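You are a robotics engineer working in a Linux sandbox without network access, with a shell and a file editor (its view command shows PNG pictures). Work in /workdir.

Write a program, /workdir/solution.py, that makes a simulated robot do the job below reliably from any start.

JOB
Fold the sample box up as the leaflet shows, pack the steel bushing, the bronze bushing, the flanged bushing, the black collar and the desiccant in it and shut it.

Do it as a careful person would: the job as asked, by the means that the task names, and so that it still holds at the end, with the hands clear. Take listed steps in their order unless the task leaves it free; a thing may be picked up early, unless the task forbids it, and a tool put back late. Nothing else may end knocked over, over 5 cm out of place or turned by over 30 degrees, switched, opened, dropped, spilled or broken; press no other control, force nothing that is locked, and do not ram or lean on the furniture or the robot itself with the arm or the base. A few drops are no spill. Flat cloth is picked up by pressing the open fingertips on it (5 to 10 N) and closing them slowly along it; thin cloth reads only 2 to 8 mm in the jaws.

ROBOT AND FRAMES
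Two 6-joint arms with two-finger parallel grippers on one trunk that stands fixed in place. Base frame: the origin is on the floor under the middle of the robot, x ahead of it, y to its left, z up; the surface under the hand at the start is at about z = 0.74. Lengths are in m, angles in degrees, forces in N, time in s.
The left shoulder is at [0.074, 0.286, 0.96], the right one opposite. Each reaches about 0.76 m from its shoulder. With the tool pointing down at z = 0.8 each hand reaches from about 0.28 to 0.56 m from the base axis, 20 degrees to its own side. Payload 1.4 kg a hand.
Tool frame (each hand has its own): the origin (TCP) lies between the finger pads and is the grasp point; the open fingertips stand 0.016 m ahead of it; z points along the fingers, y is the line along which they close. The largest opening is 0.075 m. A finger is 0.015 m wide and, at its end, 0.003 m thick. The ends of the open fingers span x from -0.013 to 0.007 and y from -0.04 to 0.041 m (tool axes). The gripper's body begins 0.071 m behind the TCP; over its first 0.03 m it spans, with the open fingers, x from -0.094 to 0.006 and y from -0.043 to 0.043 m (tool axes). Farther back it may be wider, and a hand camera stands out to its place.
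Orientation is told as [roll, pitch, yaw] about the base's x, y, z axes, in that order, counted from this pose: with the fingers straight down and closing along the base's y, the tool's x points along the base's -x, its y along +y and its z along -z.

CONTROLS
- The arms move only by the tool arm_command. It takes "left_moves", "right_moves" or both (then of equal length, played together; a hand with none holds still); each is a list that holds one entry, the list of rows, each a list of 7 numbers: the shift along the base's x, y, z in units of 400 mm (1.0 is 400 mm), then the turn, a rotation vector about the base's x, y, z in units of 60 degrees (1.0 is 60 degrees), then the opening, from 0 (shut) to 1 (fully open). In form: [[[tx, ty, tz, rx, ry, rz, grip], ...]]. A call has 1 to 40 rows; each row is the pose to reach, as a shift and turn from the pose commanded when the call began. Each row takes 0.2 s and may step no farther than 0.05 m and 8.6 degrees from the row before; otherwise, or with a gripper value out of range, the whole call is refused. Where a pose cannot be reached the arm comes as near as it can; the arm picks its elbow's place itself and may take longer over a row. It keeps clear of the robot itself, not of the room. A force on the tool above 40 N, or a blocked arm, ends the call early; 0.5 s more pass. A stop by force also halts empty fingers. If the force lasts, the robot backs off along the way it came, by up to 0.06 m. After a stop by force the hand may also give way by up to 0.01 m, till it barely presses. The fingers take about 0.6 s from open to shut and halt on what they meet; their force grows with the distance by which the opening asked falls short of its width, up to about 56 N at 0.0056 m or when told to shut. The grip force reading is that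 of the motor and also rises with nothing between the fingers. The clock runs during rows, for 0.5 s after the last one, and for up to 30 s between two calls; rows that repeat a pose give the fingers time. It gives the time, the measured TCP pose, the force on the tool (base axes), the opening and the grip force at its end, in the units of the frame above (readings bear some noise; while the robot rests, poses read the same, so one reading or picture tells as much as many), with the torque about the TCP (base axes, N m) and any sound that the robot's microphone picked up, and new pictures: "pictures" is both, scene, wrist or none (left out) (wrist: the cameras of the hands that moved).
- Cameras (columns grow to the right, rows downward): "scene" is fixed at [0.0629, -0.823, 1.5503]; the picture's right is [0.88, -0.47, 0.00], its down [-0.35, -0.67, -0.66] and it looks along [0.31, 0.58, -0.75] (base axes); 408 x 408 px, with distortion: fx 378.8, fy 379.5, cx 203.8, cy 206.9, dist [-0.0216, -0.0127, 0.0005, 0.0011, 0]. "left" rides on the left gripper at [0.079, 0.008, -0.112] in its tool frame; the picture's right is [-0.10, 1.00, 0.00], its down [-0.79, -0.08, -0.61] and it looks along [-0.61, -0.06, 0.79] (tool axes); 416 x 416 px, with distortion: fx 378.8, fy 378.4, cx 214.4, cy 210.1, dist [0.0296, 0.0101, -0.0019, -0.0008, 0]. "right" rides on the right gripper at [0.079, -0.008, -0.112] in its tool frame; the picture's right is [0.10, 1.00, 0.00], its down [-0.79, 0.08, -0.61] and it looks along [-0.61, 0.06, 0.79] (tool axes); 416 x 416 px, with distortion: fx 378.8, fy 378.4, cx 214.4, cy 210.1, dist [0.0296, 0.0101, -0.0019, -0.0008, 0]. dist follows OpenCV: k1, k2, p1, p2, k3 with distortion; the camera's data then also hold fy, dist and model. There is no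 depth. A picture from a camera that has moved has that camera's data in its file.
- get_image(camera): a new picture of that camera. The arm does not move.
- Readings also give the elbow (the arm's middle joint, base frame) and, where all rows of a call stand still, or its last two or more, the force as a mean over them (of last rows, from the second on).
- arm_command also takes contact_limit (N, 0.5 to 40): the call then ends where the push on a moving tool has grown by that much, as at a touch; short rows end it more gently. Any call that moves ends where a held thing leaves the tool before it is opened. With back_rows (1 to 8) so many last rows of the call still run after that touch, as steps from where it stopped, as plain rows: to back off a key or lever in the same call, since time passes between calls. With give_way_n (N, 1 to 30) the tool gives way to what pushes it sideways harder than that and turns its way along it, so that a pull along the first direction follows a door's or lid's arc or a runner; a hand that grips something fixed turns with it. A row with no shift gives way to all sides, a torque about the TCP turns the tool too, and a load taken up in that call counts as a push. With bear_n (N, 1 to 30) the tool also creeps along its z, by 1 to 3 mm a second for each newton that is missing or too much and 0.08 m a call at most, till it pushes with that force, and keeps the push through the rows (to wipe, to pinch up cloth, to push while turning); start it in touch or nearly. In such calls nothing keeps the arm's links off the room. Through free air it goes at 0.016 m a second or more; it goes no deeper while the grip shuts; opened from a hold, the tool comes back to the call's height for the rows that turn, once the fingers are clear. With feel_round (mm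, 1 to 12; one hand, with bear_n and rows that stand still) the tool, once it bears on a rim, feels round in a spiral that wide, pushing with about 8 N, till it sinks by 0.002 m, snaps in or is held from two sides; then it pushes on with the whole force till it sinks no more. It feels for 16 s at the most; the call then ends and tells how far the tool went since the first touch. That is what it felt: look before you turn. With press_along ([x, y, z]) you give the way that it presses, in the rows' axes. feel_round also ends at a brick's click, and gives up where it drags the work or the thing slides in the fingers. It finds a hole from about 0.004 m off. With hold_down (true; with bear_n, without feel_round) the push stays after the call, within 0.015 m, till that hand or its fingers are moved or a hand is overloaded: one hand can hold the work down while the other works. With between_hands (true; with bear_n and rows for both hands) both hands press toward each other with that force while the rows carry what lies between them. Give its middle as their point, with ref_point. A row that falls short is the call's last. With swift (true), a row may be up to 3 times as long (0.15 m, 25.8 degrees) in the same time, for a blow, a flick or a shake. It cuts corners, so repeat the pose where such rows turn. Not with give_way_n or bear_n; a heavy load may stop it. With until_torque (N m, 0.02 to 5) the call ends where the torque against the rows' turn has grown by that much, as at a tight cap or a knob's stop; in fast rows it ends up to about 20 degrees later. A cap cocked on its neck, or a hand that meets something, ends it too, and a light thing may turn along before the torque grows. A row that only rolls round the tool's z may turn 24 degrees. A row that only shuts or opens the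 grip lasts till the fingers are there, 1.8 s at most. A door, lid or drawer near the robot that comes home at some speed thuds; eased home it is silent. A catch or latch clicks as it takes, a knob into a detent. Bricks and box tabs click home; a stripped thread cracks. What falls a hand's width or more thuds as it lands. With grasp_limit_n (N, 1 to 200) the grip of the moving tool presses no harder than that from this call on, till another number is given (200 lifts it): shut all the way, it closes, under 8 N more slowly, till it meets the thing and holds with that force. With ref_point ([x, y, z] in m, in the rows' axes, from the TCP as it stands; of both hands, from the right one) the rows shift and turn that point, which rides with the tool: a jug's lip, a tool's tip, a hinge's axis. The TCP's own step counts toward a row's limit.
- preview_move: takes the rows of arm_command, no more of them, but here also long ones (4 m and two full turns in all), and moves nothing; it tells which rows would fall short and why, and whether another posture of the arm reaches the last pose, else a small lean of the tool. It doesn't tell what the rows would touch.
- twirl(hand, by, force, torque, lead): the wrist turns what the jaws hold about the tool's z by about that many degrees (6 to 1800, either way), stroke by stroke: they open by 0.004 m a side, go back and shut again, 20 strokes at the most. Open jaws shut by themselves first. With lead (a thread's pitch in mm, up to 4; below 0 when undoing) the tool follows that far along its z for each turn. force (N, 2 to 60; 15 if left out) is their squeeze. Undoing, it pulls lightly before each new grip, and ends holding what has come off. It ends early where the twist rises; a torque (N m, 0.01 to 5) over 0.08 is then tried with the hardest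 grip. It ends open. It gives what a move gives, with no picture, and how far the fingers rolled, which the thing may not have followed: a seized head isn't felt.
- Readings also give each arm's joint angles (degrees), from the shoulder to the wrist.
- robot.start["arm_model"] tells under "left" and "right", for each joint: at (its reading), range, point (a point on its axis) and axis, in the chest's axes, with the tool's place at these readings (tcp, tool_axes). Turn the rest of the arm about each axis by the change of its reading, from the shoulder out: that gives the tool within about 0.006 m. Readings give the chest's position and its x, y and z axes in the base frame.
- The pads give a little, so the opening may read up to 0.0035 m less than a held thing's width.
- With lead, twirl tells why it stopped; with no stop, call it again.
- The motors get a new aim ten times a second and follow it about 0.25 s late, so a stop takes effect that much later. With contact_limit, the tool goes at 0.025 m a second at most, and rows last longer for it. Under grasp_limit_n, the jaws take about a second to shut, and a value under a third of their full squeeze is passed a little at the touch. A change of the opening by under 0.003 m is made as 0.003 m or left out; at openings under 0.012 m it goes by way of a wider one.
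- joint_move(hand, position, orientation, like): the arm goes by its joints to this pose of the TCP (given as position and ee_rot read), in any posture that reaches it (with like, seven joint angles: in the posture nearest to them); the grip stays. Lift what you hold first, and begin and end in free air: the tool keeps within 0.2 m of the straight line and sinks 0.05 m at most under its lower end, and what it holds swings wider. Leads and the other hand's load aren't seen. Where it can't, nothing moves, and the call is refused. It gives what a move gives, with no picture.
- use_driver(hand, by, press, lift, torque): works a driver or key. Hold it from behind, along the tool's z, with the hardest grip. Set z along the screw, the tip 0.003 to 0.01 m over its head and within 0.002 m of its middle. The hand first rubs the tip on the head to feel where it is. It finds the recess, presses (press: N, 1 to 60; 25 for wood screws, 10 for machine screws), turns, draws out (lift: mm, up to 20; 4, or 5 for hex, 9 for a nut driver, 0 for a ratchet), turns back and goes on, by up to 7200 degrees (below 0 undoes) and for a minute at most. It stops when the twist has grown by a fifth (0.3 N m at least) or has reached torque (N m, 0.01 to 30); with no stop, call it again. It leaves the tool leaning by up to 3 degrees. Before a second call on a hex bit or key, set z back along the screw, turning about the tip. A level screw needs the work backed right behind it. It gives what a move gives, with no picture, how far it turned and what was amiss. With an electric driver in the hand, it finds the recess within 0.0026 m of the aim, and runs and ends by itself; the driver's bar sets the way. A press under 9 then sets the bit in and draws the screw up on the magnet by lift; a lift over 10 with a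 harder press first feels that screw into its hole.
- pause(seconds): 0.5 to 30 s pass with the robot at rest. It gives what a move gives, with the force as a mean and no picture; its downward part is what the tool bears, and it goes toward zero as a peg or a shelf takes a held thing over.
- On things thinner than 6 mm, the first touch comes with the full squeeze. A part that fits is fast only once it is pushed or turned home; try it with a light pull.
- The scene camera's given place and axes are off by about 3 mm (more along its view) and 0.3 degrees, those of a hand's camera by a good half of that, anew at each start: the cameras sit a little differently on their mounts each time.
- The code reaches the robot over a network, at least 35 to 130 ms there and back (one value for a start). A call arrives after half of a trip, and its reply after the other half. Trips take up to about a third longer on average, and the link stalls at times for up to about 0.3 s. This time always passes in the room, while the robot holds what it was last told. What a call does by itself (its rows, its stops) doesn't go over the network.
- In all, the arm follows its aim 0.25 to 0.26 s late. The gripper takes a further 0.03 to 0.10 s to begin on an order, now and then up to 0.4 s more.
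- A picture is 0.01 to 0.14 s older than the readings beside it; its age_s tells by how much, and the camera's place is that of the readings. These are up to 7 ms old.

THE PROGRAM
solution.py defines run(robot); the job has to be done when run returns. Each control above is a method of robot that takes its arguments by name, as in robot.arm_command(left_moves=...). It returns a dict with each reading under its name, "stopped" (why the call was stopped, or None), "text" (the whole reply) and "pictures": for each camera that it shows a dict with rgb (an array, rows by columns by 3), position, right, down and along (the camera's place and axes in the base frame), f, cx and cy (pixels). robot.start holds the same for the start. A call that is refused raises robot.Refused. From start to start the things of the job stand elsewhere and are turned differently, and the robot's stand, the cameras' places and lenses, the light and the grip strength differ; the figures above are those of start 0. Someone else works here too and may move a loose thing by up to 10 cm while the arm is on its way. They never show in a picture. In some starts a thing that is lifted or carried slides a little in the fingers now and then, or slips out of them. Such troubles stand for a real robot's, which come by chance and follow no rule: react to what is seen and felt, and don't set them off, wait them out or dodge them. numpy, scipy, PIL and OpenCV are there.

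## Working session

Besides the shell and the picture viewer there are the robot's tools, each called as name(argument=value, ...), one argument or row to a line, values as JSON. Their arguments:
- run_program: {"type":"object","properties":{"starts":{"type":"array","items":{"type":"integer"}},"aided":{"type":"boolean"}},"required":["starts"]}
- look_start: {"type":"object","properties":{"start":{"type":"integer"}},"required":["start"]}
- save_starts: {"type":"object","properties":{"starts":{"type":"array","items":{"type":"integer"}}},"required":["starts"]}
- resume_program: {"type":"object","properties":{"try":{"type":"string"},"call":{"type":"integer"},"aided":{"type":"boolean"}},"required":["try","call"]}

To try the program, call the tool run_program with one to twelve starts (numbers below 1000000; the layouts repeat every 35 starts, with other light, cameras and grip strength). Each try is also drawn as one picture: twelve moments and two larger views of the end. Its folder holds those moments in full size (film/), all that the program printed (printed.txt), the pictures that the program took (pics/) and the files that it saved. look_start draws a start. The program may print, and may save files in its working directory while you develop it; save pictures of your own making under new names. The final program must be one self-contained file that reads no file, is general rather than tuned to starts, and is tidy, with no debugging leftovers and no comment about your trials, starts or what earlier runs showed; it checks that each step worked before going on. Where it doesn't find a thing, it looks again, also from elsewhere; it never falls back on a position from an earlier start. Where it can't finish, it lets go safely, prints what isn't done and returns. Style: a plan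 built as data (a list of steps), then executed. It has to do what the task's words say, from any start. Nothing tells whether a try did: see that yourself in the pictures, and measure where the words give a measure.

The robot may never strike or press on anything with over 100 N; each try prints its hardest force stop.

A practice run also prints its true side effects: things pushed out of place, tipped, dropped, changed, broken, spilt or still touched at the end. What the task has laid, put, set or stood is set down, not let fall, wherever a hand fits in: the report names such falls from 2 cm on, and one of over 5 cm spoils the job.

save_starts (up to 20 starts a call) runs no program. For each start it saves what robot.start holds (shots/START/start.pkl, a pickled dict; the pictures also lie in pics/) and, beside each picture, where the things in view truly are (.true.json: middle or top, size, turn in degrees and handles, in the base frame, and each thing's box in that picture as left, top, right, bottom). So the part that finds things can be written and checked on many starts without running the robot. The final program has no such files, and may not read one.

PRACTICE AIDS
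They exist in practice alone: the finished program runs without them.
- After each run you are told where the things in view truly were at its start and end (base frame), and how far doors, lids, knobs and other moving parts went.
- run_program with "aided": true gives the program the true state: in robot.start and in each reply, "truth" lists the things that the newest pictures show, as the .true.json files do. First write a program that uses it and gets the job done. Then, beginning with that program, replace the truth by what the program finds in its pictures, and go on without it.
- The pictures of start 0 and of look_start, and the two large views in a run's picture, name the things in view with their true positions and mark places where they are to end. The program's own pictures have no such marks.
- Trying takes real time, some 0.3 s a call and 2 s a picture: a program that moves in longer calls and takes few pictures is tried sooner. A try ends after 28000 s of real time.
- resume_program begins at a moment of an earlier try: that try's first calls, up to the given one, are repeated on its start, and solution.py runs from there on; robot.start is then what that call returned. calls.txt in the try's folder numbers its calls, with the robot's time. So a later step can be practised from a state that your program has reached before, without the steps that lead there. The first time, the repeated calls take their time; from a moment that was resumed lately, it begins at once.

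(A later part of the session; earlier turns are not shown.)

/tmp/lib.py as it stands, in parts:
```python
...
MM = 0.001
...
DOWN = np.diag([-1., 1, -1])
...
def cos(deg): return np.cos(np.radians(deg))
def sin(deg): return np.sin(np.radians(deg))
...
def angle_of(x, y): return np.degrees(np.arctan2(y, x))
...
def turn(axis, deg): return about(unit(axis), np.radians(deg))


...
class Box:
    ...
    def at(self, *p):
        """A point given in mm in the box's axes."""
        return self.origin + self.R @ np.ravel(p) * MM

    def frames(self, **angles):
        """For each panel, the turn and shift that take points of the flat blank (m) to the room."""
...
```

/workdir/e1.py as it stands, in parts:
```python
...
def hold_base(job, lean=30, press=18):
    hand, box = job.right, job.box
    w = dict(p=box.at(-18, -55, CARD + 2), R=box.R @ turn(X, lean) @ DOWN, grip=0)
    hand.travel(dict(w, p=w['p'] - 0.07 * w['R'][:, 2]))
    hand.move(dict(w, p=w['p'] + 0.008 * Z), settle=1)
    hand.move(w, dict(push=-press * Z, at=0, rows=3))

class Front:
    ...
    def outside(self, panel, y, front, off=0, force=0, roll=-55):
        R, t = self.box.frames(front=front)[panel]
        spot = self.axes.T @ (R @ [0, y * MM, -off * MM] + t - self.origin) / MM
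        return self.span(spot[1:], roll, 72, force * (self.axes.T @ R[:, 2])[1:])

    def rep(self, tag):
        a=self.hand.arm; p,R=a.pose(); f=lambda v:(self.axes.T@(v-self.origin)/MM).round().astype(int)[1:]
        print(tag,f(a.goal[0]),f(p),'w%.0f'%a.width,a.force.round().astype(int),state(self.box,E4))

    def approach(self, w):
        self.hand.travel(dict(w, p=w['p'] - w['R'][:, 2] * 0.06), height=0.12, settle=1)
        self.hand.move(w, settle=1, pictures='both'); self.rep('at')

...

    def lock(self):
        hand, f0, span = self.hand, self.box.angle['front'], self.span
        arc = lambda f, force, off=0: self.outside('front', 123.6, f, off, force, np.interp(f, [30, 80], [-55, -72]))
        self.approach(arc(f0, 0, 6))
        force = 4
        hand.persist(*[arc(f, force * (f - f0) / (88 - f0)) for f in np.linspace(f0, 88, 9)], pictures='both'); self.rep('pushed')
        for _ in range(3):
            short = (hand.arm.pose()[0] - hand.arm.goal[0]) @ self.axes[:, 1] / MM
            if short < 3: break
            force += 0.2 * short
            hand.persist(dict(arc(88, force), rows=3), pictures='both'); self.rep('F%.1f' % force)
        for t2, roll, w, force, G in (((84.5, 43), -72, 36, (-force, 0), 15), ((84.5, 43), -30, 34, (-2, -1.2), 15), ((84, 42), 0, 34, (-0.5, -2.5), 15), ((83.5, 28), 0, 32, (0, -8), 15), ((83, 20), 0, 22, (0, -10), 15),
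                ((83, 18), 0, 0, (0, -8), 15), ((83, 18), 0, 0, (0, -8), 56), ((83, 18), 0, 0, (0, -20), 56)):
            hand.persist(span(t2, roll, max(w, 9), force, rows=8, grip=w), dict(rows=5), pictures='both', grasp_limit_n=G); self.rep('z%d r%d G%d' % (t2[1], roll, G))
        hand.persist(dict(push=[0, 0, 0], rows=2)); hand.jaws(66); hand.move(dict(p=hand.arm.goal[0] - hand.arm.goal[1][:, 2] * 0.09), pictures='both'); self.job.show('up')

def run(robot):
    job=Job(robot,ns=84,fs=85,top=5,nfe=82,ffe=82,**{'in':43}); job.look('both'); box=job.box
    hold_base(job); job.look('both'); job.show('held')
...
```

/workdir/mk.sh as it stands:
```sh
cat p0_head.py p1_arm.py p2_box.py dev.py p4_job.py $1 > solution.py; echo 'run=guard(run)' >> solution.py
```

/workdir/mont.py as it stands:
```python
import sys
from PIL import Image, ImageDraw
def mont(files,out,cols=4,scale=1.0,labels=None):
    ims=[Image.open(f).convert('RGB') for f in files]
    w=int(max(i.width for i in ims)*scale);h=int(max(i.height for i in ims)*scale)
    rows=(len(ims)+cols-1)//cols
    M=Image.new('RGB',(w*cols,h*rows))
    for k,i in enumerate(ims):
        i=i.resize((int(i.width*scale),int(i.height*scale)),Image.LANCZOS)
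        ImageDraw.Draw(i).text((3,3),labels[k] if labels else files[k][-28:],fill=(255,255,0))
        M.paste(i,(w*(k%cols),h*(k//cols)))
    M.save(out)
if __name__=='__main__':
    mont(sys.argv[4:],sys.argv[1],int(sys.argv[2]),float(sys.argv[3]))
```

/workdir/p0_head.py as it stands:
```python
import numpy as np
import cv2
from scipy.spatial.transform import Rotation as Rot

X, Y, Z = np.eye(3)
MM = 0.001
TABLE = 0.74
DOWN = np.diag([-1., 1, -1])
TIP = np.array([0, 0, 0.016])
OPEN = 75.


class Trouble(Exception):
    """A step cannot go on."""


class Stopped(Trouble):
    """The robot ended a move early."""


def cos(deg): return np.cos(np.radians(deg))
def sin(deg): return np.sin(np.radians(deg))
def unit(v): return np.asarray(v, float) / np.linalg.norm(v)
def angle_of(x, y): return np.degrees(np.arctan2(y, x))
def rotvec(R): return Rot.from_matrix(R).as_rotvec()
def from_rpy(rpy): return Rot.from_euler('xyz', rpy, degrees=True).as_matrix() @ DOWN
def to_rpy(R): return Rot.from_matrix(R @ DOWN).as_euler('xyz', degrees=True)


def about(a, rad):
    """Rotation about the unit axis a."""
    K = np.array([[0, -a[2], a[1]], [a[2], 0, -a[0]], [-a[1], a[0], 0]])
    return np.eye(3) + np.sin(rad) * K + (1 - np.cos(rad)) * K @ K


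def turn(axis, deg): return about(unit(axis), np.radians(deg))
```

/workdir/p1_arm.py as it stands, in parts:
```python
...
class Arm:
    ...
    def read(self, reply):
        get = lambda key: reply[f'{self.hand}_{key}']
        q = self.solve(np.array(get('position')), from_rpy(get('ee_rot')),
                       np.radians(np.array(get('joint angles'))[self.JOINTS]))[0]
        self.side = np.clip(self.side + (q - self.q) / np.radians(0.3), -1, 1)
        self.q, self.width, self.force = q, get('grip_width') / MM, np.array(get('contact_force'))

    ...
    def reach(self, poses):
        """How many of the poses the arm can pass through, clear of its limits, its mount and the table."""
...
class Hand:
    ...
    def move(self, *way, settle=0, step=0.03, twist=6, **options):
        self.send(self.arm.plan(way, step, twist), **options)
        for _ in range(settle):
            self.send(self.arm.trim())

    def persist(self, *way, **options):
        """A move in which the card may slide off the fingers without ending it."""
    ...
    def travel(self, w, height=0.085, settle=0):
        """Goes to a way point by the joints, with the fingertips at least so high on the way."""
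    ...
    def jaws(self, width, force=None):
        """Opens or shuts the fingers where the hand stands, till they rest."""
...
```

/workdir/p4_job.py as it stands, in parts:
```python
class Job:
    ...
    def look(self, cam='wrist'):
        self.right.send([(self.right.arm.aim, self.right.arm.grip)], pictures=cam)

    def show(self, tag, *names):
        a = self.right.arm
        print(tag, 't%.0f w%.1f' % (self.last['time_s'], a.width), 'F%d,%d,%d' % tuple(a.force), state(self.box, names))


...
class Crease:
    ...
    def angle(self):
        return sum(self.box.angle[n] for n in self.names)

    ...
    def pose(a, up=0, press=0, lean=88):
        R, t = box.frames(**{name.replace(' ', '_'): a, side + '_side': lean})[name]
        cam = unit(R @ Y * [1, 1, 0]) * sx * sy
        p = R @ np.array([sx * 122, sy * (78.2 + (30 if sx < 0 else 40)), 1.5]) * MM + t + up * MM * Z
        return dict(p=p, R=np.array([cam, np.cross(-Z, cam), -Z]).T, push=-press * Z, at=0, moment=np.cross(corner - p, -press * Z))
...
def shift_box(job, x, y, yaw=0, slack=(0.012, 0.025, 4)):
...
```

```bash
cd /workdir
sed -n '/^E4=/,$p' runs/055_start18/solution.py; sed -n '/^def run/,$p' runs/057_start18/solution.py; sed -n '/^def run/,$p' runs/053_start18/solution.py; cat runs/053_start18/printed.txt
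```

```text
E4=F+('near side','far side','near front ear','far front ear')
def hold_lid(job):
    hand, box = job.right, job.box
    w = dict(p=box.at(0, -215, CARD + 2), R=box.R @ DOWN, grip=0)
    hand.travel(dict(w, p=w['p'] + 0.01 * Z), settle=1)
    hand.move(w, dict(push=-14 * Z, at=0, rows=3))

def hold_base(job, lean=30, press=18):
    hand, box = job.right, job.box
    w = dict(p=box.at(-18, -55, CARD + 2), R=box.R @ turn(X, lean) @ DOWN, grip=0)
    hand.travel(dict(w, p=w['p'] - 0.07 * w['R'][:, 2]))
    hand.move(dict(w, p=w['p'] + 0.008 * Z), settle=1)
    hand.move(w, dict(push=-press * Z, at=0, rows=3))

def lock(job, x=-30, pitch=22):
    hand, box = job.left, job.box
    origin, axes, f0 = box.origin.copy(), box.R, box.angle['front']
    def span(t2, roll, w, force=(0, 0), **k):
        m = np.array(t2) - w / 2 * np.array([cos(roll), sin(roll)])
        R = axes @ turn(X, roll) @ turn(Y, -pitch) @ DOWN
        return dict(p=origin + axes @ [x, *m] * MM - R[:, 2] * 5.5 * sin(pitch) * MM, R=R, grip=w, ramp=True, push=axes @ [0, *force], **k)
    def push(f, off=0):
        n = np.array([sin(f), -cos(f)])
        return span(np.array([81.6, 1.5]) + 42 * np.array([cos(f), sin(f)]) + (off + 1.5) * n, -55, 72, -n * 1.7 * (f - f0) / (90 - f0))
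    def rep(tag):
        a=hand.arm; p,R=a.pose(); f=lambda v:(axes.T@(v-origin)/MM).round().astype(int)[1:]
        print(tag,f(a.goal[0]),f(p),'w%.0f'%a.width,a.force.round().astype(int),state(box,E4))
    first = push(f0, 8)
    hand.travel(dict(first, p=first['p'] - first['R'][:, 2] * 0.06), height=0.12, settle=1)
    hand.move(first, settle=1, pictures='both'); rep('at')
    hand.move(*[push(f) for f in np.linspace(f0, 88, 9)], pictures='both'); rep('pushed')
    hand.send(hand.arm.trim()); hand.send(hand.arm.trim(), pictures='both'); rep('trim')
    for t2, roll, w, force in (((84.5, 43), -55, 38, (-1.7, 0)), ((84.5, 43), -25, 35, (-1.2, -1.2)), ((84, 42), 0, 35, (-0.5, -2.5)), ((83.5, 28), 0, 35, (0, -4)), ((83, 18), 0, 25, (0, -4)), ((83, 12), 0, 12, (0, -3))):
        hand.move(span(t2, roll, w, force, rows=8), dict(rows=5), pictures='both', grasp_limit_n=15); rep('z%d r%d' % (t2[1], roll))
    hand.jaws(0, 56); hand.send([(hand.arm.aim, 0)], pictures='both'); rep('shut')
    hand.jaws(66); hand.move(dict(p=hand.arm.goal[0] - hand.arm.goal[1][:, 2] * 0.09, push=[0, 0, 0]), pictures='both'); job.show('up')

def run(robot):
    job=Job(robot,ns=84,fs=85,top=5,nfe=82,ffe=82,fr=31,**{'in':77}); job.look('both'); box=job.box
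    hold_base(job); job.look('both'); job.show('held')
    lock(job)
run=guard(run)
def run(robot):
    job=Job(robot,ns=84,fs=85,top=5,nfe=82,ffe=82,fr=31,**{'in':77}); job.look('both'); box=job.box
    hold_base(job); job.look('both'); job.show('held')
    lock(job)
run=guard(run)
def run(robot):
    job=Job(robot,ns=84,fs=85,top=3,nfe=82,ffe=82,**{'in':12}); job.look('both'); box=job.box
    c=Crease(job,['top','inner'],(-18,132),(0,1),49.5)
    for k in range(3):
        if c.angle>60: break
        c.bend(54)
    job.show('inner')
    shift_box(job,0.40,-0.24,0)
    straddle(job,19); straddle(job,55)
    shift_box(job,0.40,-0.19,0,(0.01,0.012,3))
    erect(job,'near'); erect(job,'far'); job.look('both'); job.show('ready')
run=guard(run)
bend 54 c-1 p0 31/25 53/12 86/2 88/2 90/2 top 143 t689 w49.9 F0,0,-2 |407 -263 -1.5 0| top=5 in=77
inner t689 w49.9 F0,0,-2 |407 -263 -1.5 0| top=5 in=77 ns=84 nfe=81 nbe=83 fs=85 ffe=81 fbe=80
inset 14 end 62 n 7/7
up t719 w74.9 F0,-1,-1 |408 -276 -1.5 0| fr=8 top=5 in=77 ns=84 nfe=81 nbe=83 fs=85 ffe=81 fbe=80
inset 14 end 55 n 18/18
up t757 w74.9 F-4,-1,0 |407 -288 -1.1 0| fr=33 top=5 in=77 ns=82 nfe=83 nbe=82 fs=83 ffe=82 fbe=80
shift t771 w30.4 F0,-2,-1 |400 -189 -0.6 0| fr=32 top=5 in=77 ns=82 nfe=83 nbe=82 fs=85 ffe=82 fbe=80
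erect t788 w30.4 F0,-1,-2 |396 -190 -1.5 0| ns=84
erect t804 w30.4 F0,1,-1 |395 -189 -1.0 0| fs=85
ready t805 w30.4 F0,0,-2 |395 -189 -1.0 0| fr=31 top=5 in=77 ns=84 nfe=83 nbe=82 nw=21 fs=85 ffe=82 fbe=80
```

```bash
cd /workdir && python3 - <<'E'
s=open('e_lock.py').read()
i=s.index('    def lock(self):')
s=s[:i]+'''    def lock(self):
        hand, f0, span = self.hand, self.box.angle['front'], self.span
        arc = lambda f, force, off=0: self.outside('front', 81.6 + np.interp(f, [30, 88], [38, 36]), f, off, force, -55)
        self.approach(arc(f0, 0, 6))
        force = 4
        hand.persist(*[arc(f, force * (f - f0) / (88 - f0)) for f in np.linspace(f0, 88, 9)], pictures='both'); self.rep('pushed')
        for t2, roll, w, force, G in (((84.5, 37), -55, 42, (-4, 0), 15), ((84.5, 36), -25, 38, (-2, -1.2), 15), ((84, 36), 0, 36, (-0.5, -2.5), 15), ((83.5, 26), 0, 32, (0, -6), 15), ((83, 24), 0, 0, (0, -6), 15),
                ((83, 24), 0, 0, (0, -6), 40)):
            hand.persist(span(t2, roll, max(w, 9), force, rows=8, grip=w), dict(rows=5), pictures='both', grasp_limit_n=G); self.rep('z%d r%d G%d' % (t2[1], roll, G))
        p = self.axes.T @ (hand.arm.pose()[0] - self.origin) / MM
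        bite = 49 - p[2]
        for roll in (6, 12, 18, 24, 12, 0):
            t2 = np.array([83, 49]) + bite * np.array([sin(roll), -cos(roll)])
            w = span(t2, roll, 9 * cos(roll) + bite * sin(roll), (0, -15), rows=5, grip=0, moment=self.axes[:, 0] * 0.025 * bite * (roll > 0))
            if not hand.arm.reach([w]): print('no reach', roll); continue
            hand.persist(w, dict(rows=5), pictures='both'); self.rep('r%d/%.0f' % (roll, np.degrees(np.arcsin(hand.arm.pose()[1][:, 2] @ self.axes[:, 1]))))
        hand.persist(dict(push=[0, 0, 0], moment=[0, 0, 0], rows=2)); hand.jaws(40); hand.move(dict(p=hand.arm.goal[0] - hand.arm.goal[1][:, 2] * 0.09), pictures='both'); self.job.show('up')
'''
open('e_lock.py','w').write(s)
E
cat e_lock.py > e1.py; cat >> e1.py <<'E'

def run(robot):
    job=Job(robot,ns=84,fs=85,top=5,nfe=82,ffe=82,fr=31,**{'in':77}); job.look('both'); box=job.box
    hold_base(job); job.look('both'); job.show('held')
    f=Front(job,pitch=25); f.lock()
E
sh mk.sh e1.py
```

```text
(no output)
```

resume_program(
  try="053_start18",
  call=364,
  aided=true,
)

```text
start 18: the program ran to its end; ended at 861 s after 28 calls; force stops 0; side effects: ship box is still touched; picture: runs/061_start18/film.png
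truly, at the start (base frame, m): sample box middle [0.44, -0.05, 0.741], turned 172.0 degrees; steel bushing middle [0.452, 0.182, 0.75], turned -140.0 degrees; sample box inside top [0.439, -0.052, 0.743], turned 172.0 degrees; bronze bushing middle [0.378, 0.263, 0.75], turned -98.0 degrees; flanged bushing middle [0.555, 0.176, 0.75], turned 108.0 degrees; black collar middle [0.534, 0.37, 0.748], turned 83.0 degrees; desiccant middle [0.618, 0.286, 0.75], turned -32.0 degrees; sample box right side middle [0.321, -0.034, 0.741], turned to 0.0 degrees (shut 90.0, open 0.0); sample box right front ear middle [0.336, 0.073, 0.741], turned to -0.0 degrees (shut 90.0, open 0.0); sample box right back ear middle [0.306, -0.137, 0.741], turned to 0.0 degrees (shut 90.0, open 0.0); sample box inner wall middle [0.461, 0.107, 0.741], turned to 0.0 degrees (shut 90.0, open 0.0); sample box front wall middle [0.454, 0.054, 0.741], turned to -0.0 degrees (shut 90.0, open 0.0); sample box wall top middle [0.458, 0.081, 0.741], turned to -0.0 degrees (shut 90.0, open 0.0); sample box back wall middle [0.425, -0.154, 0.741], turned to -0.0 degrees (shut 90.0, open 0.0); sample box right lid wing middle [0.302, -0.241, 0.741], turned to 0.0 degrees (shut 90.0, open 0.0); sample box lid middle [0.411, -0.253, 0.741], turned to 0.0 degrees (shut 90.0, open 0.0)
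truly, at the end (base frame, m): sample box middle [0.394, -0.188, 0.742], turned 179.0 degrees; sample box inside top [0.394, -0.19, 0.743], turned 179.0 degrees; bronze bushing middle [0.378, 0.263, 0.75], turned -98.0 degrees; desiccant middle [0.618, 0.286, 0.75], turned -32.0 degrees; sample box back wall middle [0.393, -0.293, 0.742], turned to -0.0 degrees (shut 90.0, open 0.0); sample box right back ear middle [0.321, -0.269, 0.768], turned to 82.5 degrees (shut 90.0, open 0.0); sample box left back ear middle [0.466, -0.272, 0.767], turned to 79.7 degrees (shut 90.0, open 0.0); sample box right front ear middle [0.325, -0.106, 0.768], turned to 82.9 degrees (shut 90.0, open 0.0); sample box right side middle [0.295, -0.187, 0.765], turned to 84.1 degrees (shut 90.0, open 0.0); sample box inner wall middle [0.395, -0.099, 0.792], turned to 77.5 degrees (shut 90.0, open 0.0); sample box wall top middle [0.395, -0.077, 0.782], turned to 33.4 degrees (shut 90.0, open 0.0); sample box front wall middle [0.395, -0.092, 0.76], turned to 52.3 degrees (shut 90.0, open 0.0); sample box left side middle [0.493, -0.189, 0.765], turned to 85.1 degrees (shut 90.0, open 0.0); sample box lid middle [0.392, -0.393, 0.741], turned to 0.0 degrees (shut 90.0, open 0.0); sample box left front ear middle [0.465, -0.107, 0.767], turned to 83.6 degrees (shut 90.0, open 0.0); sample box right lid wing middle [0.283, -0.395, 0.748], turned to 20.6 degrees (shut 90.0, open 0.0)
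truly, parts that move: sample box right side turns from 90 (shut) to 0 (open) degrees: 0 at the start, 0 to 87.9 on the way, 84.1 at the end; sample box right front ear turns from 90 (shut) to 0 (open) degrees: -0 at the start, -0 to 90.6 on the way, 82.9 at the end; sample box right back ear turns from 90 (shut) to 0 (open) degrees: 0 at the start, 0 to 82.5 on the way, 82.5 at the end; sample box inner wall turns from 90 (shut) to 0 (open) degrees: 0 at the start, 0 to 126.6 on the way, 77.5 at the end; sample box front wall turns from 90 (shut) to 0 (open) degrees: -0 at the start, -0 to 90.6 on the way, 52.3 at the end; sample box wall top turns from 90 (shut) to 0 (open) degrees: -0 at the start, -0 to 60.2 on the way, 33.4 at the end; sample box back wall turns from 90 (shut) to 0 (open) degrees: -0 at the start, -0.1 to 0.1 on the way, -0 at the end; sample box right lid wing turns from 90 (shut) to 0 (open) degrees: 0 at the start, 0 to 20.6 on the way, 20.6 at the end
held t816 w0.0 F1,-2,20 |395 -189 -0.8 0| fr=31 top=5 in=77 ns=84 nfe=83 nbe=82 nw=21 fs=85 ffe=82 fbe=80 fw=4
at [99 45] [101  40] w72 [ 1  1 -4] |395 -189 -0.8 0| fr=31 top=5 in=77 ns=84 fs=85
pushed [65 68] [64 67] w72 [-3  7  2] |395 -189 -0.7 0| fr=86 top=5 in=77 ns=82 fs=85
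z37 r-55 G15 [74 55] [71 57] w43 [0 2 3] |395 -189 -0.8 0| fr=86 top=5 in=77 ns=82 fs=83
z36 r-25 G15 [68 46] [66 46] w37 [-4  7  4] |395 -189 -0.8 0| fr=91 top=7 in=90 ns=82 fs=83
z36 r0 G15 [66 38] [65 40] w35 [-3  9  4] |395 -189 -0.8 0| fr=90 top=11 in=113 ns=83 fs=83
z26 r0 G15 [67 28] [69 31] w30 [ 0  1 10] |395 -189 -0.8 0| fr=90 top=17 in=121 ns=85 fs=85
z24 r0 G15 [78 26] [72 29] w23 [-1 -2  6] |395 -189 -0.8 0| fr=90 top=21 in=127 ns=86 fs=86
z24 r0 G40 [78 26] [77 28] w9 [ 0 -2  4] |395 -189 -0.8 0| fr=91 top=53 in=123 ns=87 fs=87
r6/6 [79 30] [81 27] w9 [-1  6 17] |395 -189 -0.8 0| fr=91 top=59 in=120 ns=88 fs=88
r12/11 [80 29] [82 28] w12 [-2  6 16] |395 -189 -0.8 0| fr=91 top=60 in=119 ns=88 fs=88
no reach 18
no reach 24
r12/11 [80 29] [82 28] w12 [-1  6 16] |395 -189 -0.8 0| fr=91 top=60 in=119 ns=88 fs=88
r0/-0 [78 30] [80 25] w9 [ 0 -4 11] |395 -189 -0.8 0| fr=90 top=60 in=120 ns=88 fs=88
up t861 w0.0 F0,0,0 |394 -188 -0.5 0| fr=52 top=33 in=78 ns=84 nfe=83 nbe=82 nw=21 fs=85 ffe=84 fbe=80 fw=4
```

```bash
cd /workdir
python3 - <<'E'
s=open('e_lock.py').read()
s+='''
    def spot(self, s, off, **angles):
        R, t = self.box.frames(**angles)['inner']
        return (self.axes.T @ (R @ [0, (135.4 + s) * MM, -off * MM] + t - self.origin) / MM)[1:], (self.axes.T @ R[:, 2])[1:]

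    def roll_over(self, s1=17, P=170):
        hand, span = self.hand, self.span
        top0, in0 = self.box.angle['top'], self.box.angle['inner']
        edge = self.spot(46, 0, front=0, top=top0, inner=in0)[0]
        first = span([edge[0] + 10, 2.5], -42, 0)
        hand.travel(dict(first, p=first['p'] + 0.02 * Z), height=0.11, settle=1)
        hand.move(first, settle=1, pictures='both'); self.rep('at')
        hand.move(span([edge[0] - 9, 2.5], -42, 0, rows=5), pictures='both'); self.rep('under')
        def lifted(f):
            give = min(1, f / 10)
            s = np.interp(f, [0, 15, 30, 50], [36, 31, 24, s1])
            t, n = self.spot(s, np.interp(f, [0, 15, 30], [7, 5, 2]), front=f, top=top0 + 4 * give, inner=in0 + 7 * give)
            return span(t, -42, 0, n * give * P / (54 + s), rows=2)
        for fs in ((5, 10, 15, 20, 25, 30), (35, 40, 45, 50, 55, 60), (66, 72, 78, 84, 90)):
            hand.persist(*[lifted(f) for f in fs], pictures='both'); self.rep('f%d' % fs[-1])
        t2 = np.array([84.5, 33])
        def folded(fold):
            top = min(90, fold - 25)
            t1, n = self.spot(np.interp(fold, [115, 160], [s1, 24]), 1, front=90, top=top, inner=fold - top)
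            force = n * P / (s1 + 6)
            if fold < 80:
                roll, w = -42, np.interp(fold, [30, 60], [0, 36])
            else:
                roll, w = angle_of(*(t2 - t1)), np.linalg.norm(t2 - t1)
                force = force - [max(0, P + force[0] * (t1[1] - 1.5) + force[1] * (81.6 - t1[0])) / 32, 0]
            return span(t1 + w * np.array([cos(roll), sin(roll)]), roll, w, force, rows=3)
        for folds in ((35, 45, 55), (65, 75, 85), (95, 105, 115), (125, 135, 145)):
            hand.persist(*[folded(f) for f in folds], pictures='both', grasp_limit_n=20); self.rep('fold%d' % folds[-1])
        for t2, roll, w, force, G in (((83.5, 26), 0, 24, (-1, -6), 20), ((83, 22), 0, 0, (0, -6), 20), ((83, 22), 0, 0, (0, -6), 35)):
            hand.persist(span(t2, roll, max(w, 10), force, rows=8, grip=w), dict(rows=5), pictures='both', grasp_limit_n=G); self.rep('z%d r%d G%d' % (t2[1], roll, G))
        hand.persist(dict(push=[0, 0, 0], rows=2)); hand.jaws(40); hand.move(dict(p=hand.arm.goal[0] - hand.arm.goal[1][:, 2] * 0.09), pictures='both'); self.job.show('up')
'''
open('e_lock.py','w').write(s)
E
cat e_lock.py > e1.py; cat >> e1.py <<'E'

def run(robot):
    job=Job(robot,ns=84,fs=85,top=3,nfe=82,ffe=82,**{'in':12}); job.look('both'); box=job.box
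    shift_box(job,0.39,-0.22,0,(0.01,0.012,3))
    hold_base(job); job.look('both'); job.show('held')
    f=Front(job,pitch=28); f.roll_over()
E
sh mk.sh e1.py
```

```text
(no output)
```

resume_program(
  try="052_start18",
  call=289,
  aided=true,
)

```text
start 18: the program ran to its end; ended at 718 s after 36 calls; force stops 0; side effects: ship box is still touched; picture: runs/062_start18/film.png
truly, at the start (base frame, m): sample box middle [0.44, -0.05, 0.741], turned 172.0 degrees; steel bushing middle [0.452, 0.182, 0.75], turned -140.0 degrees; sample box inside top [0.439, -0.052, 0.743], turned 172.0 degrees; bronze bushing middle [0.378, 0.263, 0.75], turned -98.0 degrees; flanged bushing middle [0.555, 0.176, 0.75], turned 108.0 degrees; black collar middle [0.534, 0.37, 0.748], turned 83.0 degrees; desiccant middle [0.618, 0.286, 0.75], turned -32.0 degrees; sample box right side middle [0.321, -0.034, 0.741], turned to 0.0 degrees (shut 90.0, open 0.0); sample box right front ear middle [0.336, 0.073, 0.741], turned to -0.0 degrees (shut 90.0, open 0.0); sample box right back ear middle [0.306, -0.137, 0.741], turned to 0.0 degrees (shut 90.0, open 0.0); sample box inner wall middle [0.461, 0.107, 0.741], turned to 0.0 degrees (shut 90.0, open 0.0); sample box front wall middle [0.454, 0.054, 0.741], turned to -0.0 degrees (shut 90.0, open 0.0); sample box wall top middle [0.458, 0.081, 0.741], turned to -0.0 degrees (shut 90.0, open 0.0); sample box back wall middle [0.425, -0.154, 0.741], turned to -0.0 degrees (shut 90.0, open 0.0); sample box right lid wing middle [0.302, -0.241, 0.741], turned to 0.0 degrees (shut 90.0, open 0.0); sample box lid middle [0.411, -0.253, 0.741], turned to 0.0 degrees (shut 90.0, open 0.0)
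truly, at the end (base frame, m): sample box middle [0.39, -0.217, 0.741], turned 179.0 degrees; sample box inside top [0.39, -0.219, 0.743], turned 179.0 degrees; flanged bushing middle [0.555, 0.176, 0.75], turned 108.0 degrees; black collar middle [0.534, 0.37, 0.748], turned 83.0 degrees; desiccant middle [0.618, 0.286, 0.75], turned -32.0 degrees; sample box back wall middle [0.389, -0.322, 0.741], turned to 0.2 degrees (shut 90.0, open 0.0); sample box right back ear middle [0.316, -0.298, 0.768], turned to 83.1 degrees (shut 90.0, open 0.0); sample box right front ear middle [0.32, -0.135, 0.768], turned to 83.7 degrees (shut 90.0, open 0.0); sample box left back ear middle [0.462, -0.3, 0.768], turned to 80.5 degrees (shut 90.0, open 0.0); sample box inner wall middle [0.391, -0.113, 0.808], turned to 20.7 degrees (shut 90.0, open 0.0); sample box right side middle [0.291, -0.216, 0.765], turned to 83.7 degrees (shut 90.0, open 0.0); sample box wall top middle [0.391, -0.107, 0.783], turned to 31.9 degrees (shut 90.0, open 0.0); sample box front wall middle [0.39, -0.121, 0.761], turned to 53.4 degrees (shut 90.0, open 0.0); sample box left side middle [0.489, -0.218, 0.765], turned to 83.7 degrees (shut 90.0, open 0.0); sample box lid middle [0.388, -0.422, 0.742], turned to -0.2 degrees (shut 90.0, open 0.0); sample box left front ear middle [0.461, -0.136, 0.768], turned to 82.9 degrees (shut 90.0, open 0.0)
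truly, parts that move: sample box right side turns from 90 (shut) to 0 (open) degrees: 0 at the start, 0 to 83.8 on the way, 83.7 at the end; sample box right front ear turns from 90 (shut) to 0 (open) degrees: -0 at the start, -0 to 104.9 on the way, 83.7 at the end; sample box right back ear turns from 90 (shut) to 0 (open) degrees: 0 at the start, 0 to 83.3 on the way, 83.1 at the end; sample box inner wall turns from 90 (shut) to 0 (open) degrees: 0 at the start, 0 to 40.1 on the way, 20.7 at the end; sample box front wall turns from 90 (shut) to 0 (open) degrees: -0 at the start, -0 to 92.3 on the way, 53.4 at the end; sample box wall top turns from 90 (shut) to 0 (open) degrees: -0 at the start, -0 to 58.5 on the way, 31.9 at the end; sample box back wall turns from 90 (shut) to 0 (open) degrees: -0 at the start, -0.4 to 0.2 on the way, 0.2 at the end; sample box right lid wing turns from 90 (shut) to 0 (open) degrees: 0 at the start, 0 to 20.6 on the way, 20.6 at the end
shift t669 w29.6 F-1,0,-1 |390 -217 -0.5 0| top=3 in=12 ns=84 nfe=82 nbe=83 fs=85 ffe=82 fbe=80
held t678 w0.0 F1,0,19 |389 -217 -0.5 0| top=3 in=12 ns=84 nfe=82 nbe=83 nw=21 fs=85 ffe=82 fbe=80 fw=4
at [192   4] [191   1] w0 [ 1 -3 -4] |389 -217 -0.5 0| fr=0 top=3 in=12 ns=84 fs=85
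under [173   4] [177   0] w0 [-3  5  4] |389 -217 -0.5 0| fr=-0 top=4 in=12 ns=84 fs=85
f30 [145  49] [152  45] w0 [-1  5 -3] |389 -217 -0.5 0| fr=15 top=16 in=29 ns=84 fs=85
f60 [114  67] [113  69] w0 [-3  6  2] |389 -217 -0.5 0| fr=55 top=13 in=24 ns=83 fs=84
f90 [78 74] [79 71] w0 [-2  7  2] |389 -217 -0.5 0| fr=85 top=10 in=20 ns=82 fs=83
fold55 [78 58] [75 57] w30 [0 2 7] |389 -217 -0.5 0| fr=92 top=17 in=28 ns=81 fs=82
fold85 [73 46] [72 47] w34 [-4  7 10] |389 -217 -0.5 0| fr=92 top=33 in=32 ns=81 fs=82
fold115 [72 40] [69 50] w29 [-4  9 13] |389 -217 -0.5 0| fr=92 top=47 in=39 ns=82 fs=82
fold145 [72 35] [67 60] w25 [-6 11 12] |389 -217 -0.5 0| fr=92 top=49 in=40 ns=82 fs=82
z26 r0 G20 [71 28] [68 57] w25 [-2 -1 15] |390 -217 -0.5 0| fr=92 top=51 in=40 ns=83 fs=83
z22 r0 G20 [78 24] [69 57] w1 [-3 -3 16] |390 -217 -0.5 0| fr=92 top=58 in=29 ns=84 fs=84
z22 r0 G35 [78 24] [69 57] w1 [-1 -2 15] |390 -217 -0.5 0| fr=92 top=58 in=29 ns=84 fs=84
up t718 w0.0 F1,-1,19 |390 -217 -0.5 0| fr=54 top=32 in=21 ns=84 nfe=84 nbe=83 nw=21 fs=84 ffe=83 fbe=80 fw=4
```

```bash
cd /workdir && ls runs/062_start18/pics | grep left.png | tr '\n' ' '; python3 mont.py v/m.png 4 1 $(ls runs/062_start18/pics/*_left.png | tail -12)
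```

```text
365_left.png 367_left.png 368_left.png 369_left.png 370_left.png 371_left.png 372_left.png 373_left.png 374_left.png 375_left.png 376_left.png 377_left.png 380_left.png 
```

View /workdir/v/m.png

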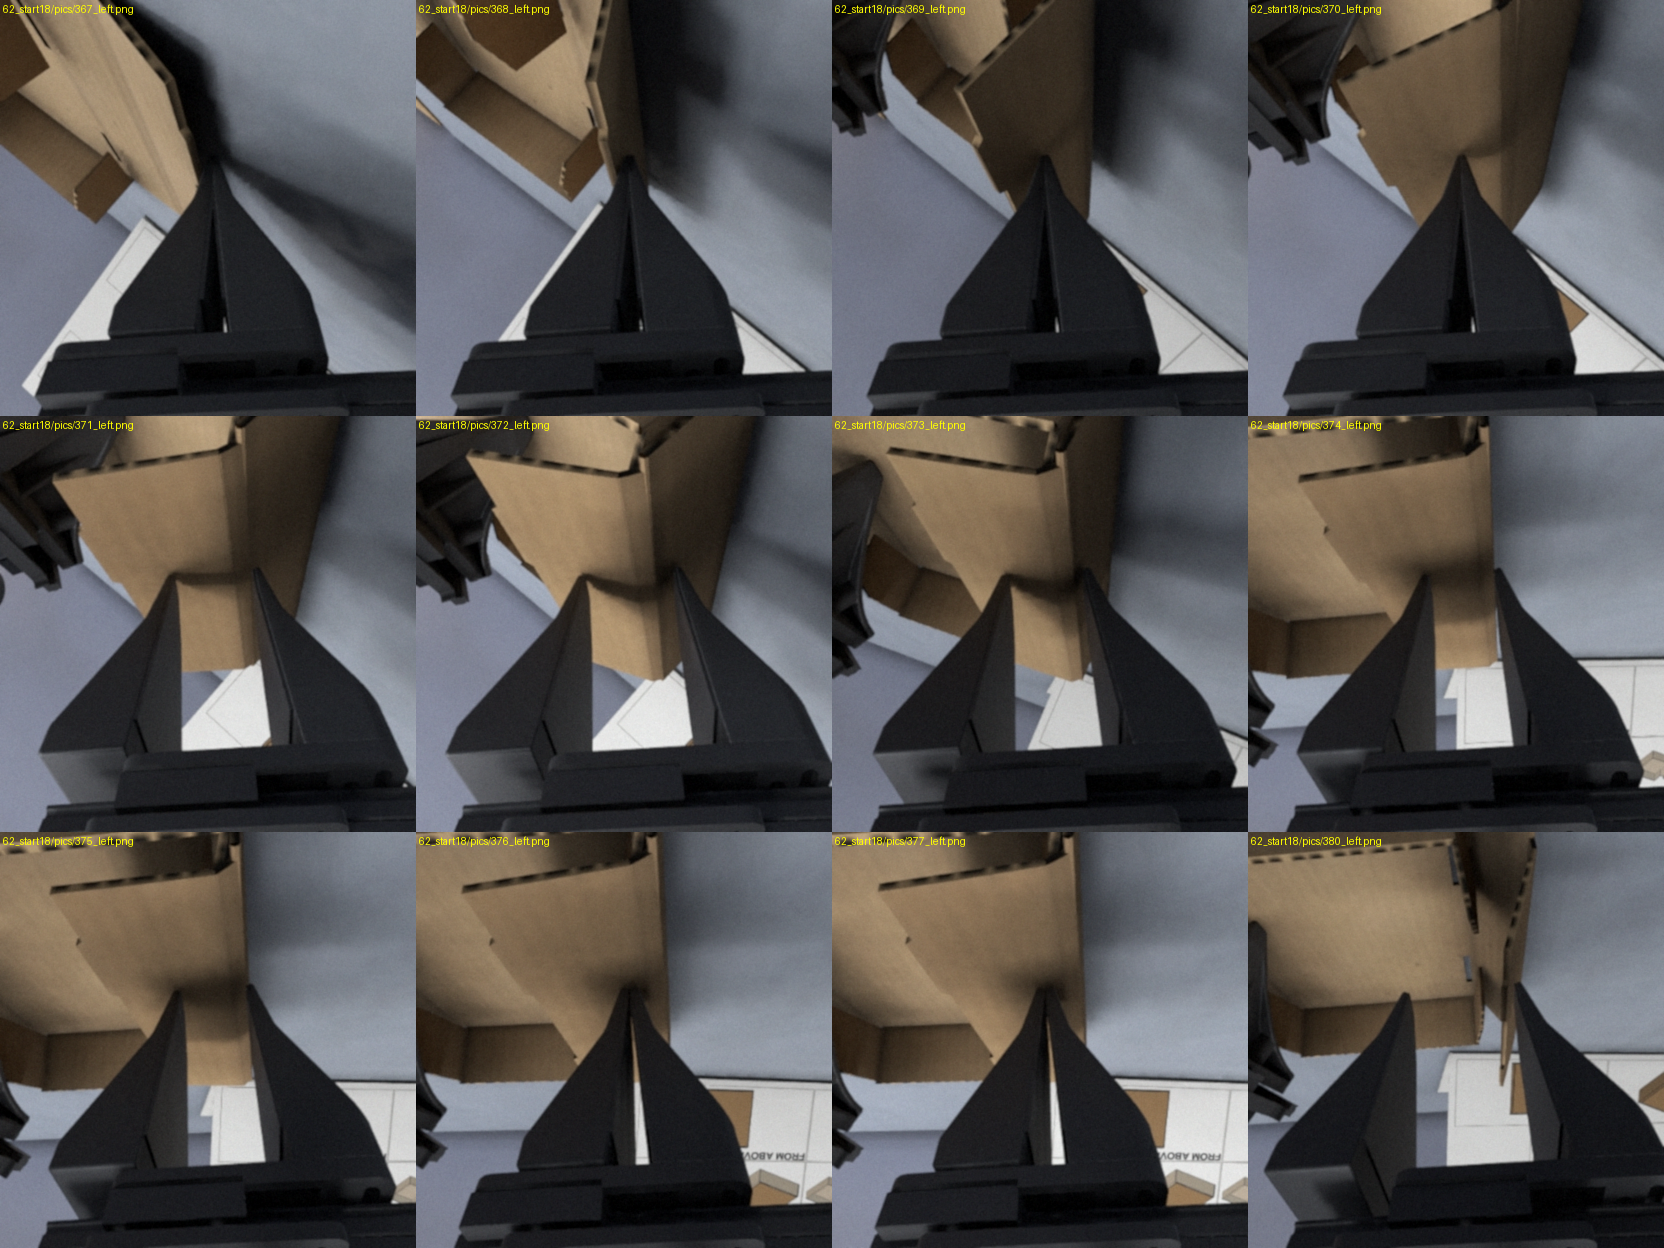

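```bash
cd /workdir
python3 - <<'E'
s=open('e_lock.py').read()
i=s.index("        p = self.axes.T @ (hand.arm.pose()[0] - self.origin) / MM\n        bite")
j=s.index("        hand.persist(dict(push=[0, 0, 0], moment")
s=s[:i]+'''        right, box = self.job.right, self.box
        right.persist(dict(push=[0, 0, 0], rows=2))
        w = dict(p=box.at(55, 76, 55), R=box.R @ turn(X, 10) @ turn(Z, 90) @ DOWN, grip=0)
        right.travel(dict(w, p=w['p'] + 0.015 * Z), height=0.085, settle=1)
        hand.persist(dict(rows=3), grasp_limit_n=8, pictures='both'); self.rep('light')
        right.move(w, settle=1, pictures='both')
        for F in (10, 18, 24, 30):
            right.persist(dict(p=box.at(55, 76, 51), push=-F * Z, at=0, rows=4), dict(rows=5), pictures='both')
            print((self.axes.T @ (right.arm.pose()[0] - self.origin) / MM).round(), right.arm.force.round(), end=' '); self.rep('F%d' % F)
        right.persist(dict(push=[0, 0, 0], rows=3), dict(p=box.at(55, 60, 90)), dict(p=box.at(0, -80, 110)), pictures='both'); self.rep('off')
'''+s[j:]
open('e_lock.py','w').write(s)
E
cat e_lock.py > e1.py; cat >> e1.py <<'E'

def run(robot):
    job=Job(robot,ns=84,fs=85,top=5,nfe=82,ffe=82,fr=31,**{'in':77}); job.look('both'); box=job.box
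    hold_base(job); job.look('both'); job.show('held')
    f=Front(job,x=-55,pitch=25); f.lock()
E
sh mk.sh e1.py
```

```text
(no output)
```

resume_program(
  try="053_start18",
  call=364,
  aided=true,
)

```text
start 18: the program ran to its end; ended at 820 s after 10 calls; force stops 0; side effects: ship box is still touched; picture: runs/063_start18/film.png
truly, at the start (base frame, m): sample box middle [0.44, -0.05, 0.741], turned 172.0 degrees; steel bushing middle [0.452, 0.182, 0.75], turned -140.0 degrees; sample box inside top [0.439, -0.052, 0.743], turned 172.0 degrees; bronze bushing middle [0.378, 0.263, 0.75], turned -98.0 degrees; flanged bushing middle [0.555, 0.176, 0.75], turned 108.0 degrees; black collar middle [0.534, 0.37, 0.748], turned 83.0 degrees; desiccant middle [0.618, 0.286, 0.75], turned -32.0 degrees; sample box right side middle [0.321, -0.034, 0.741], turned to 0.0 degrees (shut 90.0, open 0.0); sample box right front ear middle [0.336, 0.073, 0.741], turned to -0.0 degrees (shut 90.0, open 0.0); sample box right back ear middle [0.306, -0.137, 0.741], turned to 0.0 degrees (shut 90.0, open 0.0); sample box inner wall middle [0.461, 0.107, 0.741], turned to 0.0 degrees (shut 90.0, open 0.0); sample box front wall middle [0.454, 0.054, 0.741], turned to -0.0 degrees (shut 90.0, open 0.0); sample box wall top middle [0.458, 0.081, 0.741], turned to -0.0 degrees (shut 90.0, open 0.0); sample box back wall middle [0.425, -0.154, 0.741], turned to -0.0 degrees (shut 90.0, open 0.0); sample box right lid wing middle [0.302, -0.241, 0.741], turned to 0.0 degrees (shut 90.0, open 0.0); sample box lid middle [0.411, -0.253, 0.741], turned to 0.0 degrees (shut 90.0, open 0.0)
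truly, at the end (base frame, m): sample box middle [0.395, -0.189, 0.741], turned 179.0 degrees; steel bushing middle [0.452, 0.182, 0.75], turned -140.0 degrees; sample box inside top [0.395, -0.191, 0.743], turned 179.0 degrees; bronze bushing middle [0.378, 0.263, 0.75], turned -98.0 degrees; flanged bushing middle [0.555, 0.176, 0.75], turned 108.0 degrees; black collar middle [0.534, 0.37, 0.748], turned 83.0 degrees; desiccant middle [0.618, 0.286, 0.75], turned -32.0 degrees; sample box back wall middle [0.393, -0.294, 0.741], turned to 0.1 degrees (shut 90.0, open 0.0); sample box right back ear middle [0.321, -0.27, 0.767], turned to 82.5 degrees (shut 90.0, open 0.0); sample box right side middle [0.296, -0.188, 0.765], turned to 84.0 degrees (shut 90.0, open 0.0); sample box left side middle [0.494, -0.191, 0.765], turned to 85.2 degrees (shut 90.0, open 0.0); sample box front wall middle [0.397, -0.087, 0.754], turned to 31.0 degrees (shut 90.0, open 0.0); sample box lid middle [0.392, -0.394, 0.742], turned to -0.1 degrees (shut 90.0, open 0.0); sample box left front ear middle [0.466, -0.108, 0.767], turned to 81.7 degrees (shut 90.0, open 0.0); sample box right lid wing middle [0.283, -0.396, 0.748], turned to 20.6 degrees (shut 90.0, open 0.0); sample box left lid wing middle [0.502, -0.399, 0.743], turned to 4.0 degrees (shut 90.0, open 0.0)
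truly, parts that move: sample box right side turns from 90 (shut) to 0 (open) degrees: 0 at the start, 0 to 84 on the way, 84 at the end; sample box right front ear turns from 90 (shut) to 0 (open) degrees: -0 at the start, -0 to 82.8 on the way, 82.8 at the end; sample box right back ear turns from 90 (shut) to 0 (open) degrees: 0 at the start, 0 to 82.5 on the way, 82.5 at the end; sample box inner wall turns from 90 (shut) to 0 (open) degrees: 0 at the start, 0 to 77 on the way, 77 at the end; sample box front wall turns from 90 (shut) to 0 (open) degrees: -0 at the start, -0 to 31 on the way, 31 at the end; sample box wall top turns from 90 (shut) to 0 (open) degrees: -0 at the start, -0 to 5.1 on the way, 5.1 at the end; sample box back wall turns from 90 (shut) to 0 (open) degrees: -0 at the start, -0 to 0.1 on the way, 0.1 at the end; sample box right lid wing turns from 90 (shut) to 0 (open) degrees: 0 at the start, 0 to 20.6 on the way, 20.6 at the end
held t816 w0.0 F1,-2,19 |395 -189 -0.8 0| fr=31 top=5 in=77 ns=84 nfe=83 nbe=82 nw=21 fs=85 ffe=82 fbe=80 fw=4
ERR row 16 (row 16: the arm would meet the robot's body; short by 0.019 m and 0.0 degrees)
```

```bash
cd /workdir && sed -i 's/f=Front(job,x=-55,pitch=25)/f=Front(job,x=-35,pitch=22)/; s/box.at(55, 76/box.at(65, 76/g; s/box.at(55, 60/box.at(65, 60/' e1.py && sh mk.sh e1.py
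```

```text
(no output)
```

resume_program(
  try="053_start18",
  call=364,
  aided=true,
)

```text
start 18: the program ran to its end; ended at 871 s after 33 calls; force stops 0; side effects: ship box front is still touched; ship box inner is still touched; picture: runs/064_start18/film.png
truly, at the start (base frame, m): sample box middle [0.44, -0.05, 0.741], turned 172.0 degrees; steel bushing middle [0.452, 0.182, 0.75], turned -140.0 degrees; sample box inside top [0.439, -0.052, 0.743], turned 172.0 degrees; bronze bushing middle [0.378, 0.263, 0.75], turned -98.0 degrees; flanged bushing middle [0.555, 0.176, 0.75], turned 108.0 degrees; black collar middle [0.534, 0.37, 0.748], turned 83.0 degrees; desiccant middle [0.618, 0.286, 0.75], turned -32.0 degrees; sample box right side middle [0.321, -0.034, 0.741], turned to 0.0 degrees (shut 90.0, open 0.0); sample box right front ear middle [0.336, 0.073, 0.741], turned to -0.0 degrees (shut 90.0, open 0.0); sample box right back ear middle [0.306, -0.137, 0.741], turned to 0.0 degrees (shut 90.0, open 0.0); sample box inner wall middle [0.461, 0.107, 0.741], turned to 0.0 degrees (shut 90.0, open 0.0); sample box front wall middle [0.454, 0.054, 0.741], turned to -0.0 degrees (shut 90.0, open 0.0); sample box wall top middle [0.458, 0.081, 0.741], turned to -0.0 degrees (shut 90.0, open 0.0); sample box back wall middle [0.425, -0.154, 0.741], turned to -0.0 degrees (shut 90.0, open 0.0); sample box right lid wing middle [0.302, -0.241, 0.741], turned to 0.0 degrees (shut 90.0, open 0.0); sample box lid middle [0.411, -0.253, 0.741], turned to 0.0 degrees (shut 90.0, open 0.0)
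truly, at the end (base frame, m): sample box middle [0.379, -0.192, 0.742], turned 177.0 degrees; sample box inside top [0.379, -0.194, 0.743], turned 177.0 degrees; bronze bushing middle [0.378, 0.263, 0.75], turned -98.0 degrees; flanged bushing middle [0.555, 0.176, 0.75], turned 108.0 degrees; black collar middle [0.534, 0.37, 0.748], turned 83.0 degrees; desiccant middle [0.618, 0.286, 0.75], turned -32.0 degrees; sample box right front ear middle [0.315, -0.11, 0.766], turned to 90.0 degrees (shut 90.0, open 0.0); sample box inner wall middle [0.383, -0.117, 0.769], turned to 118.8 degrees (shut 90.0, open 0.0); sample box front wall middle [0.384, -0.111, 0.765], turned to 90.5 degrees (shut 90.0, open 0.0); sample box wall top middle [0.383, -0.114, 0.79], turned to 60.7 degrees (shut 90.0, open 0.0); sample box right side middle [0.282, -0.187, 0.765], turned to 88.0 degrees (shut 90.0, open 0.0); sample box left front ear middle [0.452, -0.118, 0.766], turned to 90.0 degrees (shut 90.0, open 0.0); sample box left side middle [0.476, -0.197, 0.765], turned to 88.0 degrees (shut 90.0, open 0.0); sample box left back ear middle [0.446, -0.279, 0.766], turned to 79.7 degrees (shut 90.0, open 0.0); sample box right back ear middle [0.304, -0.27, 0.766], turned to 82.4 degrees (shut 90.0, open 0.0); sample box back wall middle [0.373, -0.297, 0.742], turned to -0.4 degrees (shut 90.0, open 0.0)
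truly, parts that move: sample box right side turns from 90 (shut) to 0 (open) degrees: 0 at the start, 0 to 88 on the way, 88 at the end; sample box right front ear turns from 90 (shut) to 0 (open) degrees: -0 at the start, -0 to 90.7 on the way, 90 at the end; sample box right back ear turns from 90 (shut) to 0 (open) degrees: 0 at the start, 0 to 82.5 on the way, 82.4 at the end; sample box inner wall turns from 90 (shut) to 0 (open) degrees: 0 at the start, 0 to 126 on the way, 118.8 at the end; sample box front wall turns from 90 (shut) to 0 (open) degrees: -0 at the start, -0 to 90.6 on the way, 90.5 at the end; sample box wall top turns from 90 (shut) to 0 (open) degrees: -0 at the start, -0 to 60.7 on the way, 60.7 at the end; sample box back wall turns from 90 (shut) to 0 (open) degrees: -0 at the start, -1.3 to 0.1 on the way, -0.4 at the end; sample box right lid wing turns from 90 (shut) to 0 (open) degrees: 0 at the start, 0 to 20.6 on the way, 20.6 at the end
held t816 w0.0 F0,-2,19 |395 -189 -0.8 0| fr=31 top=5 in=77 ns=84 nfe=83 nbe=82 nw=21 fs=85 ffe=82 fbe=80 fw=4
at [99 45] [97 45] w72 [ 0  0 -4] |395 -189 -0.8 0| fr=31 top=5 in=77 ns=84 fs=85
pushed [65 68] [65 67] w72 [-2  8  2] |395 -189 -0.8 0| fr=84 top=5 in=77 ns=82 fs=83
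z37 r-55 G15 [74 55] [71 56] w43 [0 2 2] |395 -189 -0.8 0| fr=85 top=5 in=77 ns=82 fs=83
z36 r-25 G15 [68 46] [65 47] w37 [-4  7  4] |395 -189 -0.8 0| fr=91 top=7 in=90 ns=82 fs=83
z36 r0 G15 [66 38] [64 41] w37 [-3  8  4] |395 -189 -0.8 0| fr=90 top=10 in=111 ns=83 fs=83
z26 r0 G15 [68 28] [68 26] w32 [-1  2  9] |395 -189 -0.8 0| fr=90 top=19 in=122 ns=86 fs=86
z24 r0 G15 [78 26] [72 24] w23 [ 2 -4  4] |395 -189 -0.8 0| fr=90 top=27 in=126 ns=86 fs=86
z24 r0 G40 [78 26] [77 23] w9 [ 3 -6  4] |395 -189 -1.0 0| fr=91 top=57 in=122 ns=88 fs=88
light [78 26] [77 23] w9 [ 2 -4  3] |388 -192 -2.1 1| fr=90 top=59 in=120 ns=88 fs=88
[53. 81. 77.] [2. 1. 0.] F10 [78 26] [78 22] w9 [ 0 -4  4] |380 -192 -3.0 0| fr=90 top=61 in=119 ns=88 fs=88
[35. 81. 53.] [0. 0. 3.] F18 [78 26] [78 22] w9 [ 1 -4  3] |379 -192 -3.0 0| fr=90 top=61 in=119 ns=88 fs=88
[33. 80. 52.] [ 7.  3. 12.] F24 [78 26] [78 22] w9 [ 1 -4  2] |379 -192 -3.0 0| fr=90 top=61 in=119 ns=88 fs=88
[33. 81. 52.] [ 5.  3. 10.] F30 [78 26] [78 22] w9 [ 0 -3  3] |379 -192 -3.0 0| fr=90 top=61 in=119 ns=88 fs=88
ERR row 10 (row 10: the arm would meet the other arm; short by 0.029 m and 1.0 degrees)
```

```bash
cd /workdir && ls runs/064_start18/pics | grep png | tail -22 | tr '\n' ' '; python3 mont.py v/m.png 4 1 $(ls runs/064_start18/pics/*.png | tail -16 | head -11) runs/064_start18/film/$(ls runs/064_start18/film | tail -1); ls runs/064_start18/film; tail -12 runs/064_start18/calls.txt | cut -c1-200
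```

```text
443_left.png 443_scene.png 444_left.png 444_scene.png 445_left.png 445_scene.png 446_left.png 446_scene.png 451_left.png 451_scene.png 452_right.png 452_scene.png 454_right.png 454_scene.png 455_right.png 455_scene.png 456_right.png 456_scene.png 457_right.png 457_scene.png 458_right.png 458_scene.png 00_804s.png
01_807s.png
02_822s.png
03_825s.png
04_832s.png
05_839s.png
06_845s.png
07_857s.png
08_861s.png
09_864s.png
10_868s.png
11_871s.png
386 849.7 s arm_command
387 850.9 s arm_command
388 854.6 s arm_command
389 855.6 s arm_command
390 856.8 s arm_command
391 857.8 s arm_command
392 858.7 s arm_command
393 861.3 s arm_command
394 863.7 s arm_command
395 866.1 s arm_command
396 868.5 s arm_command
397 871.1 s arm_command
```

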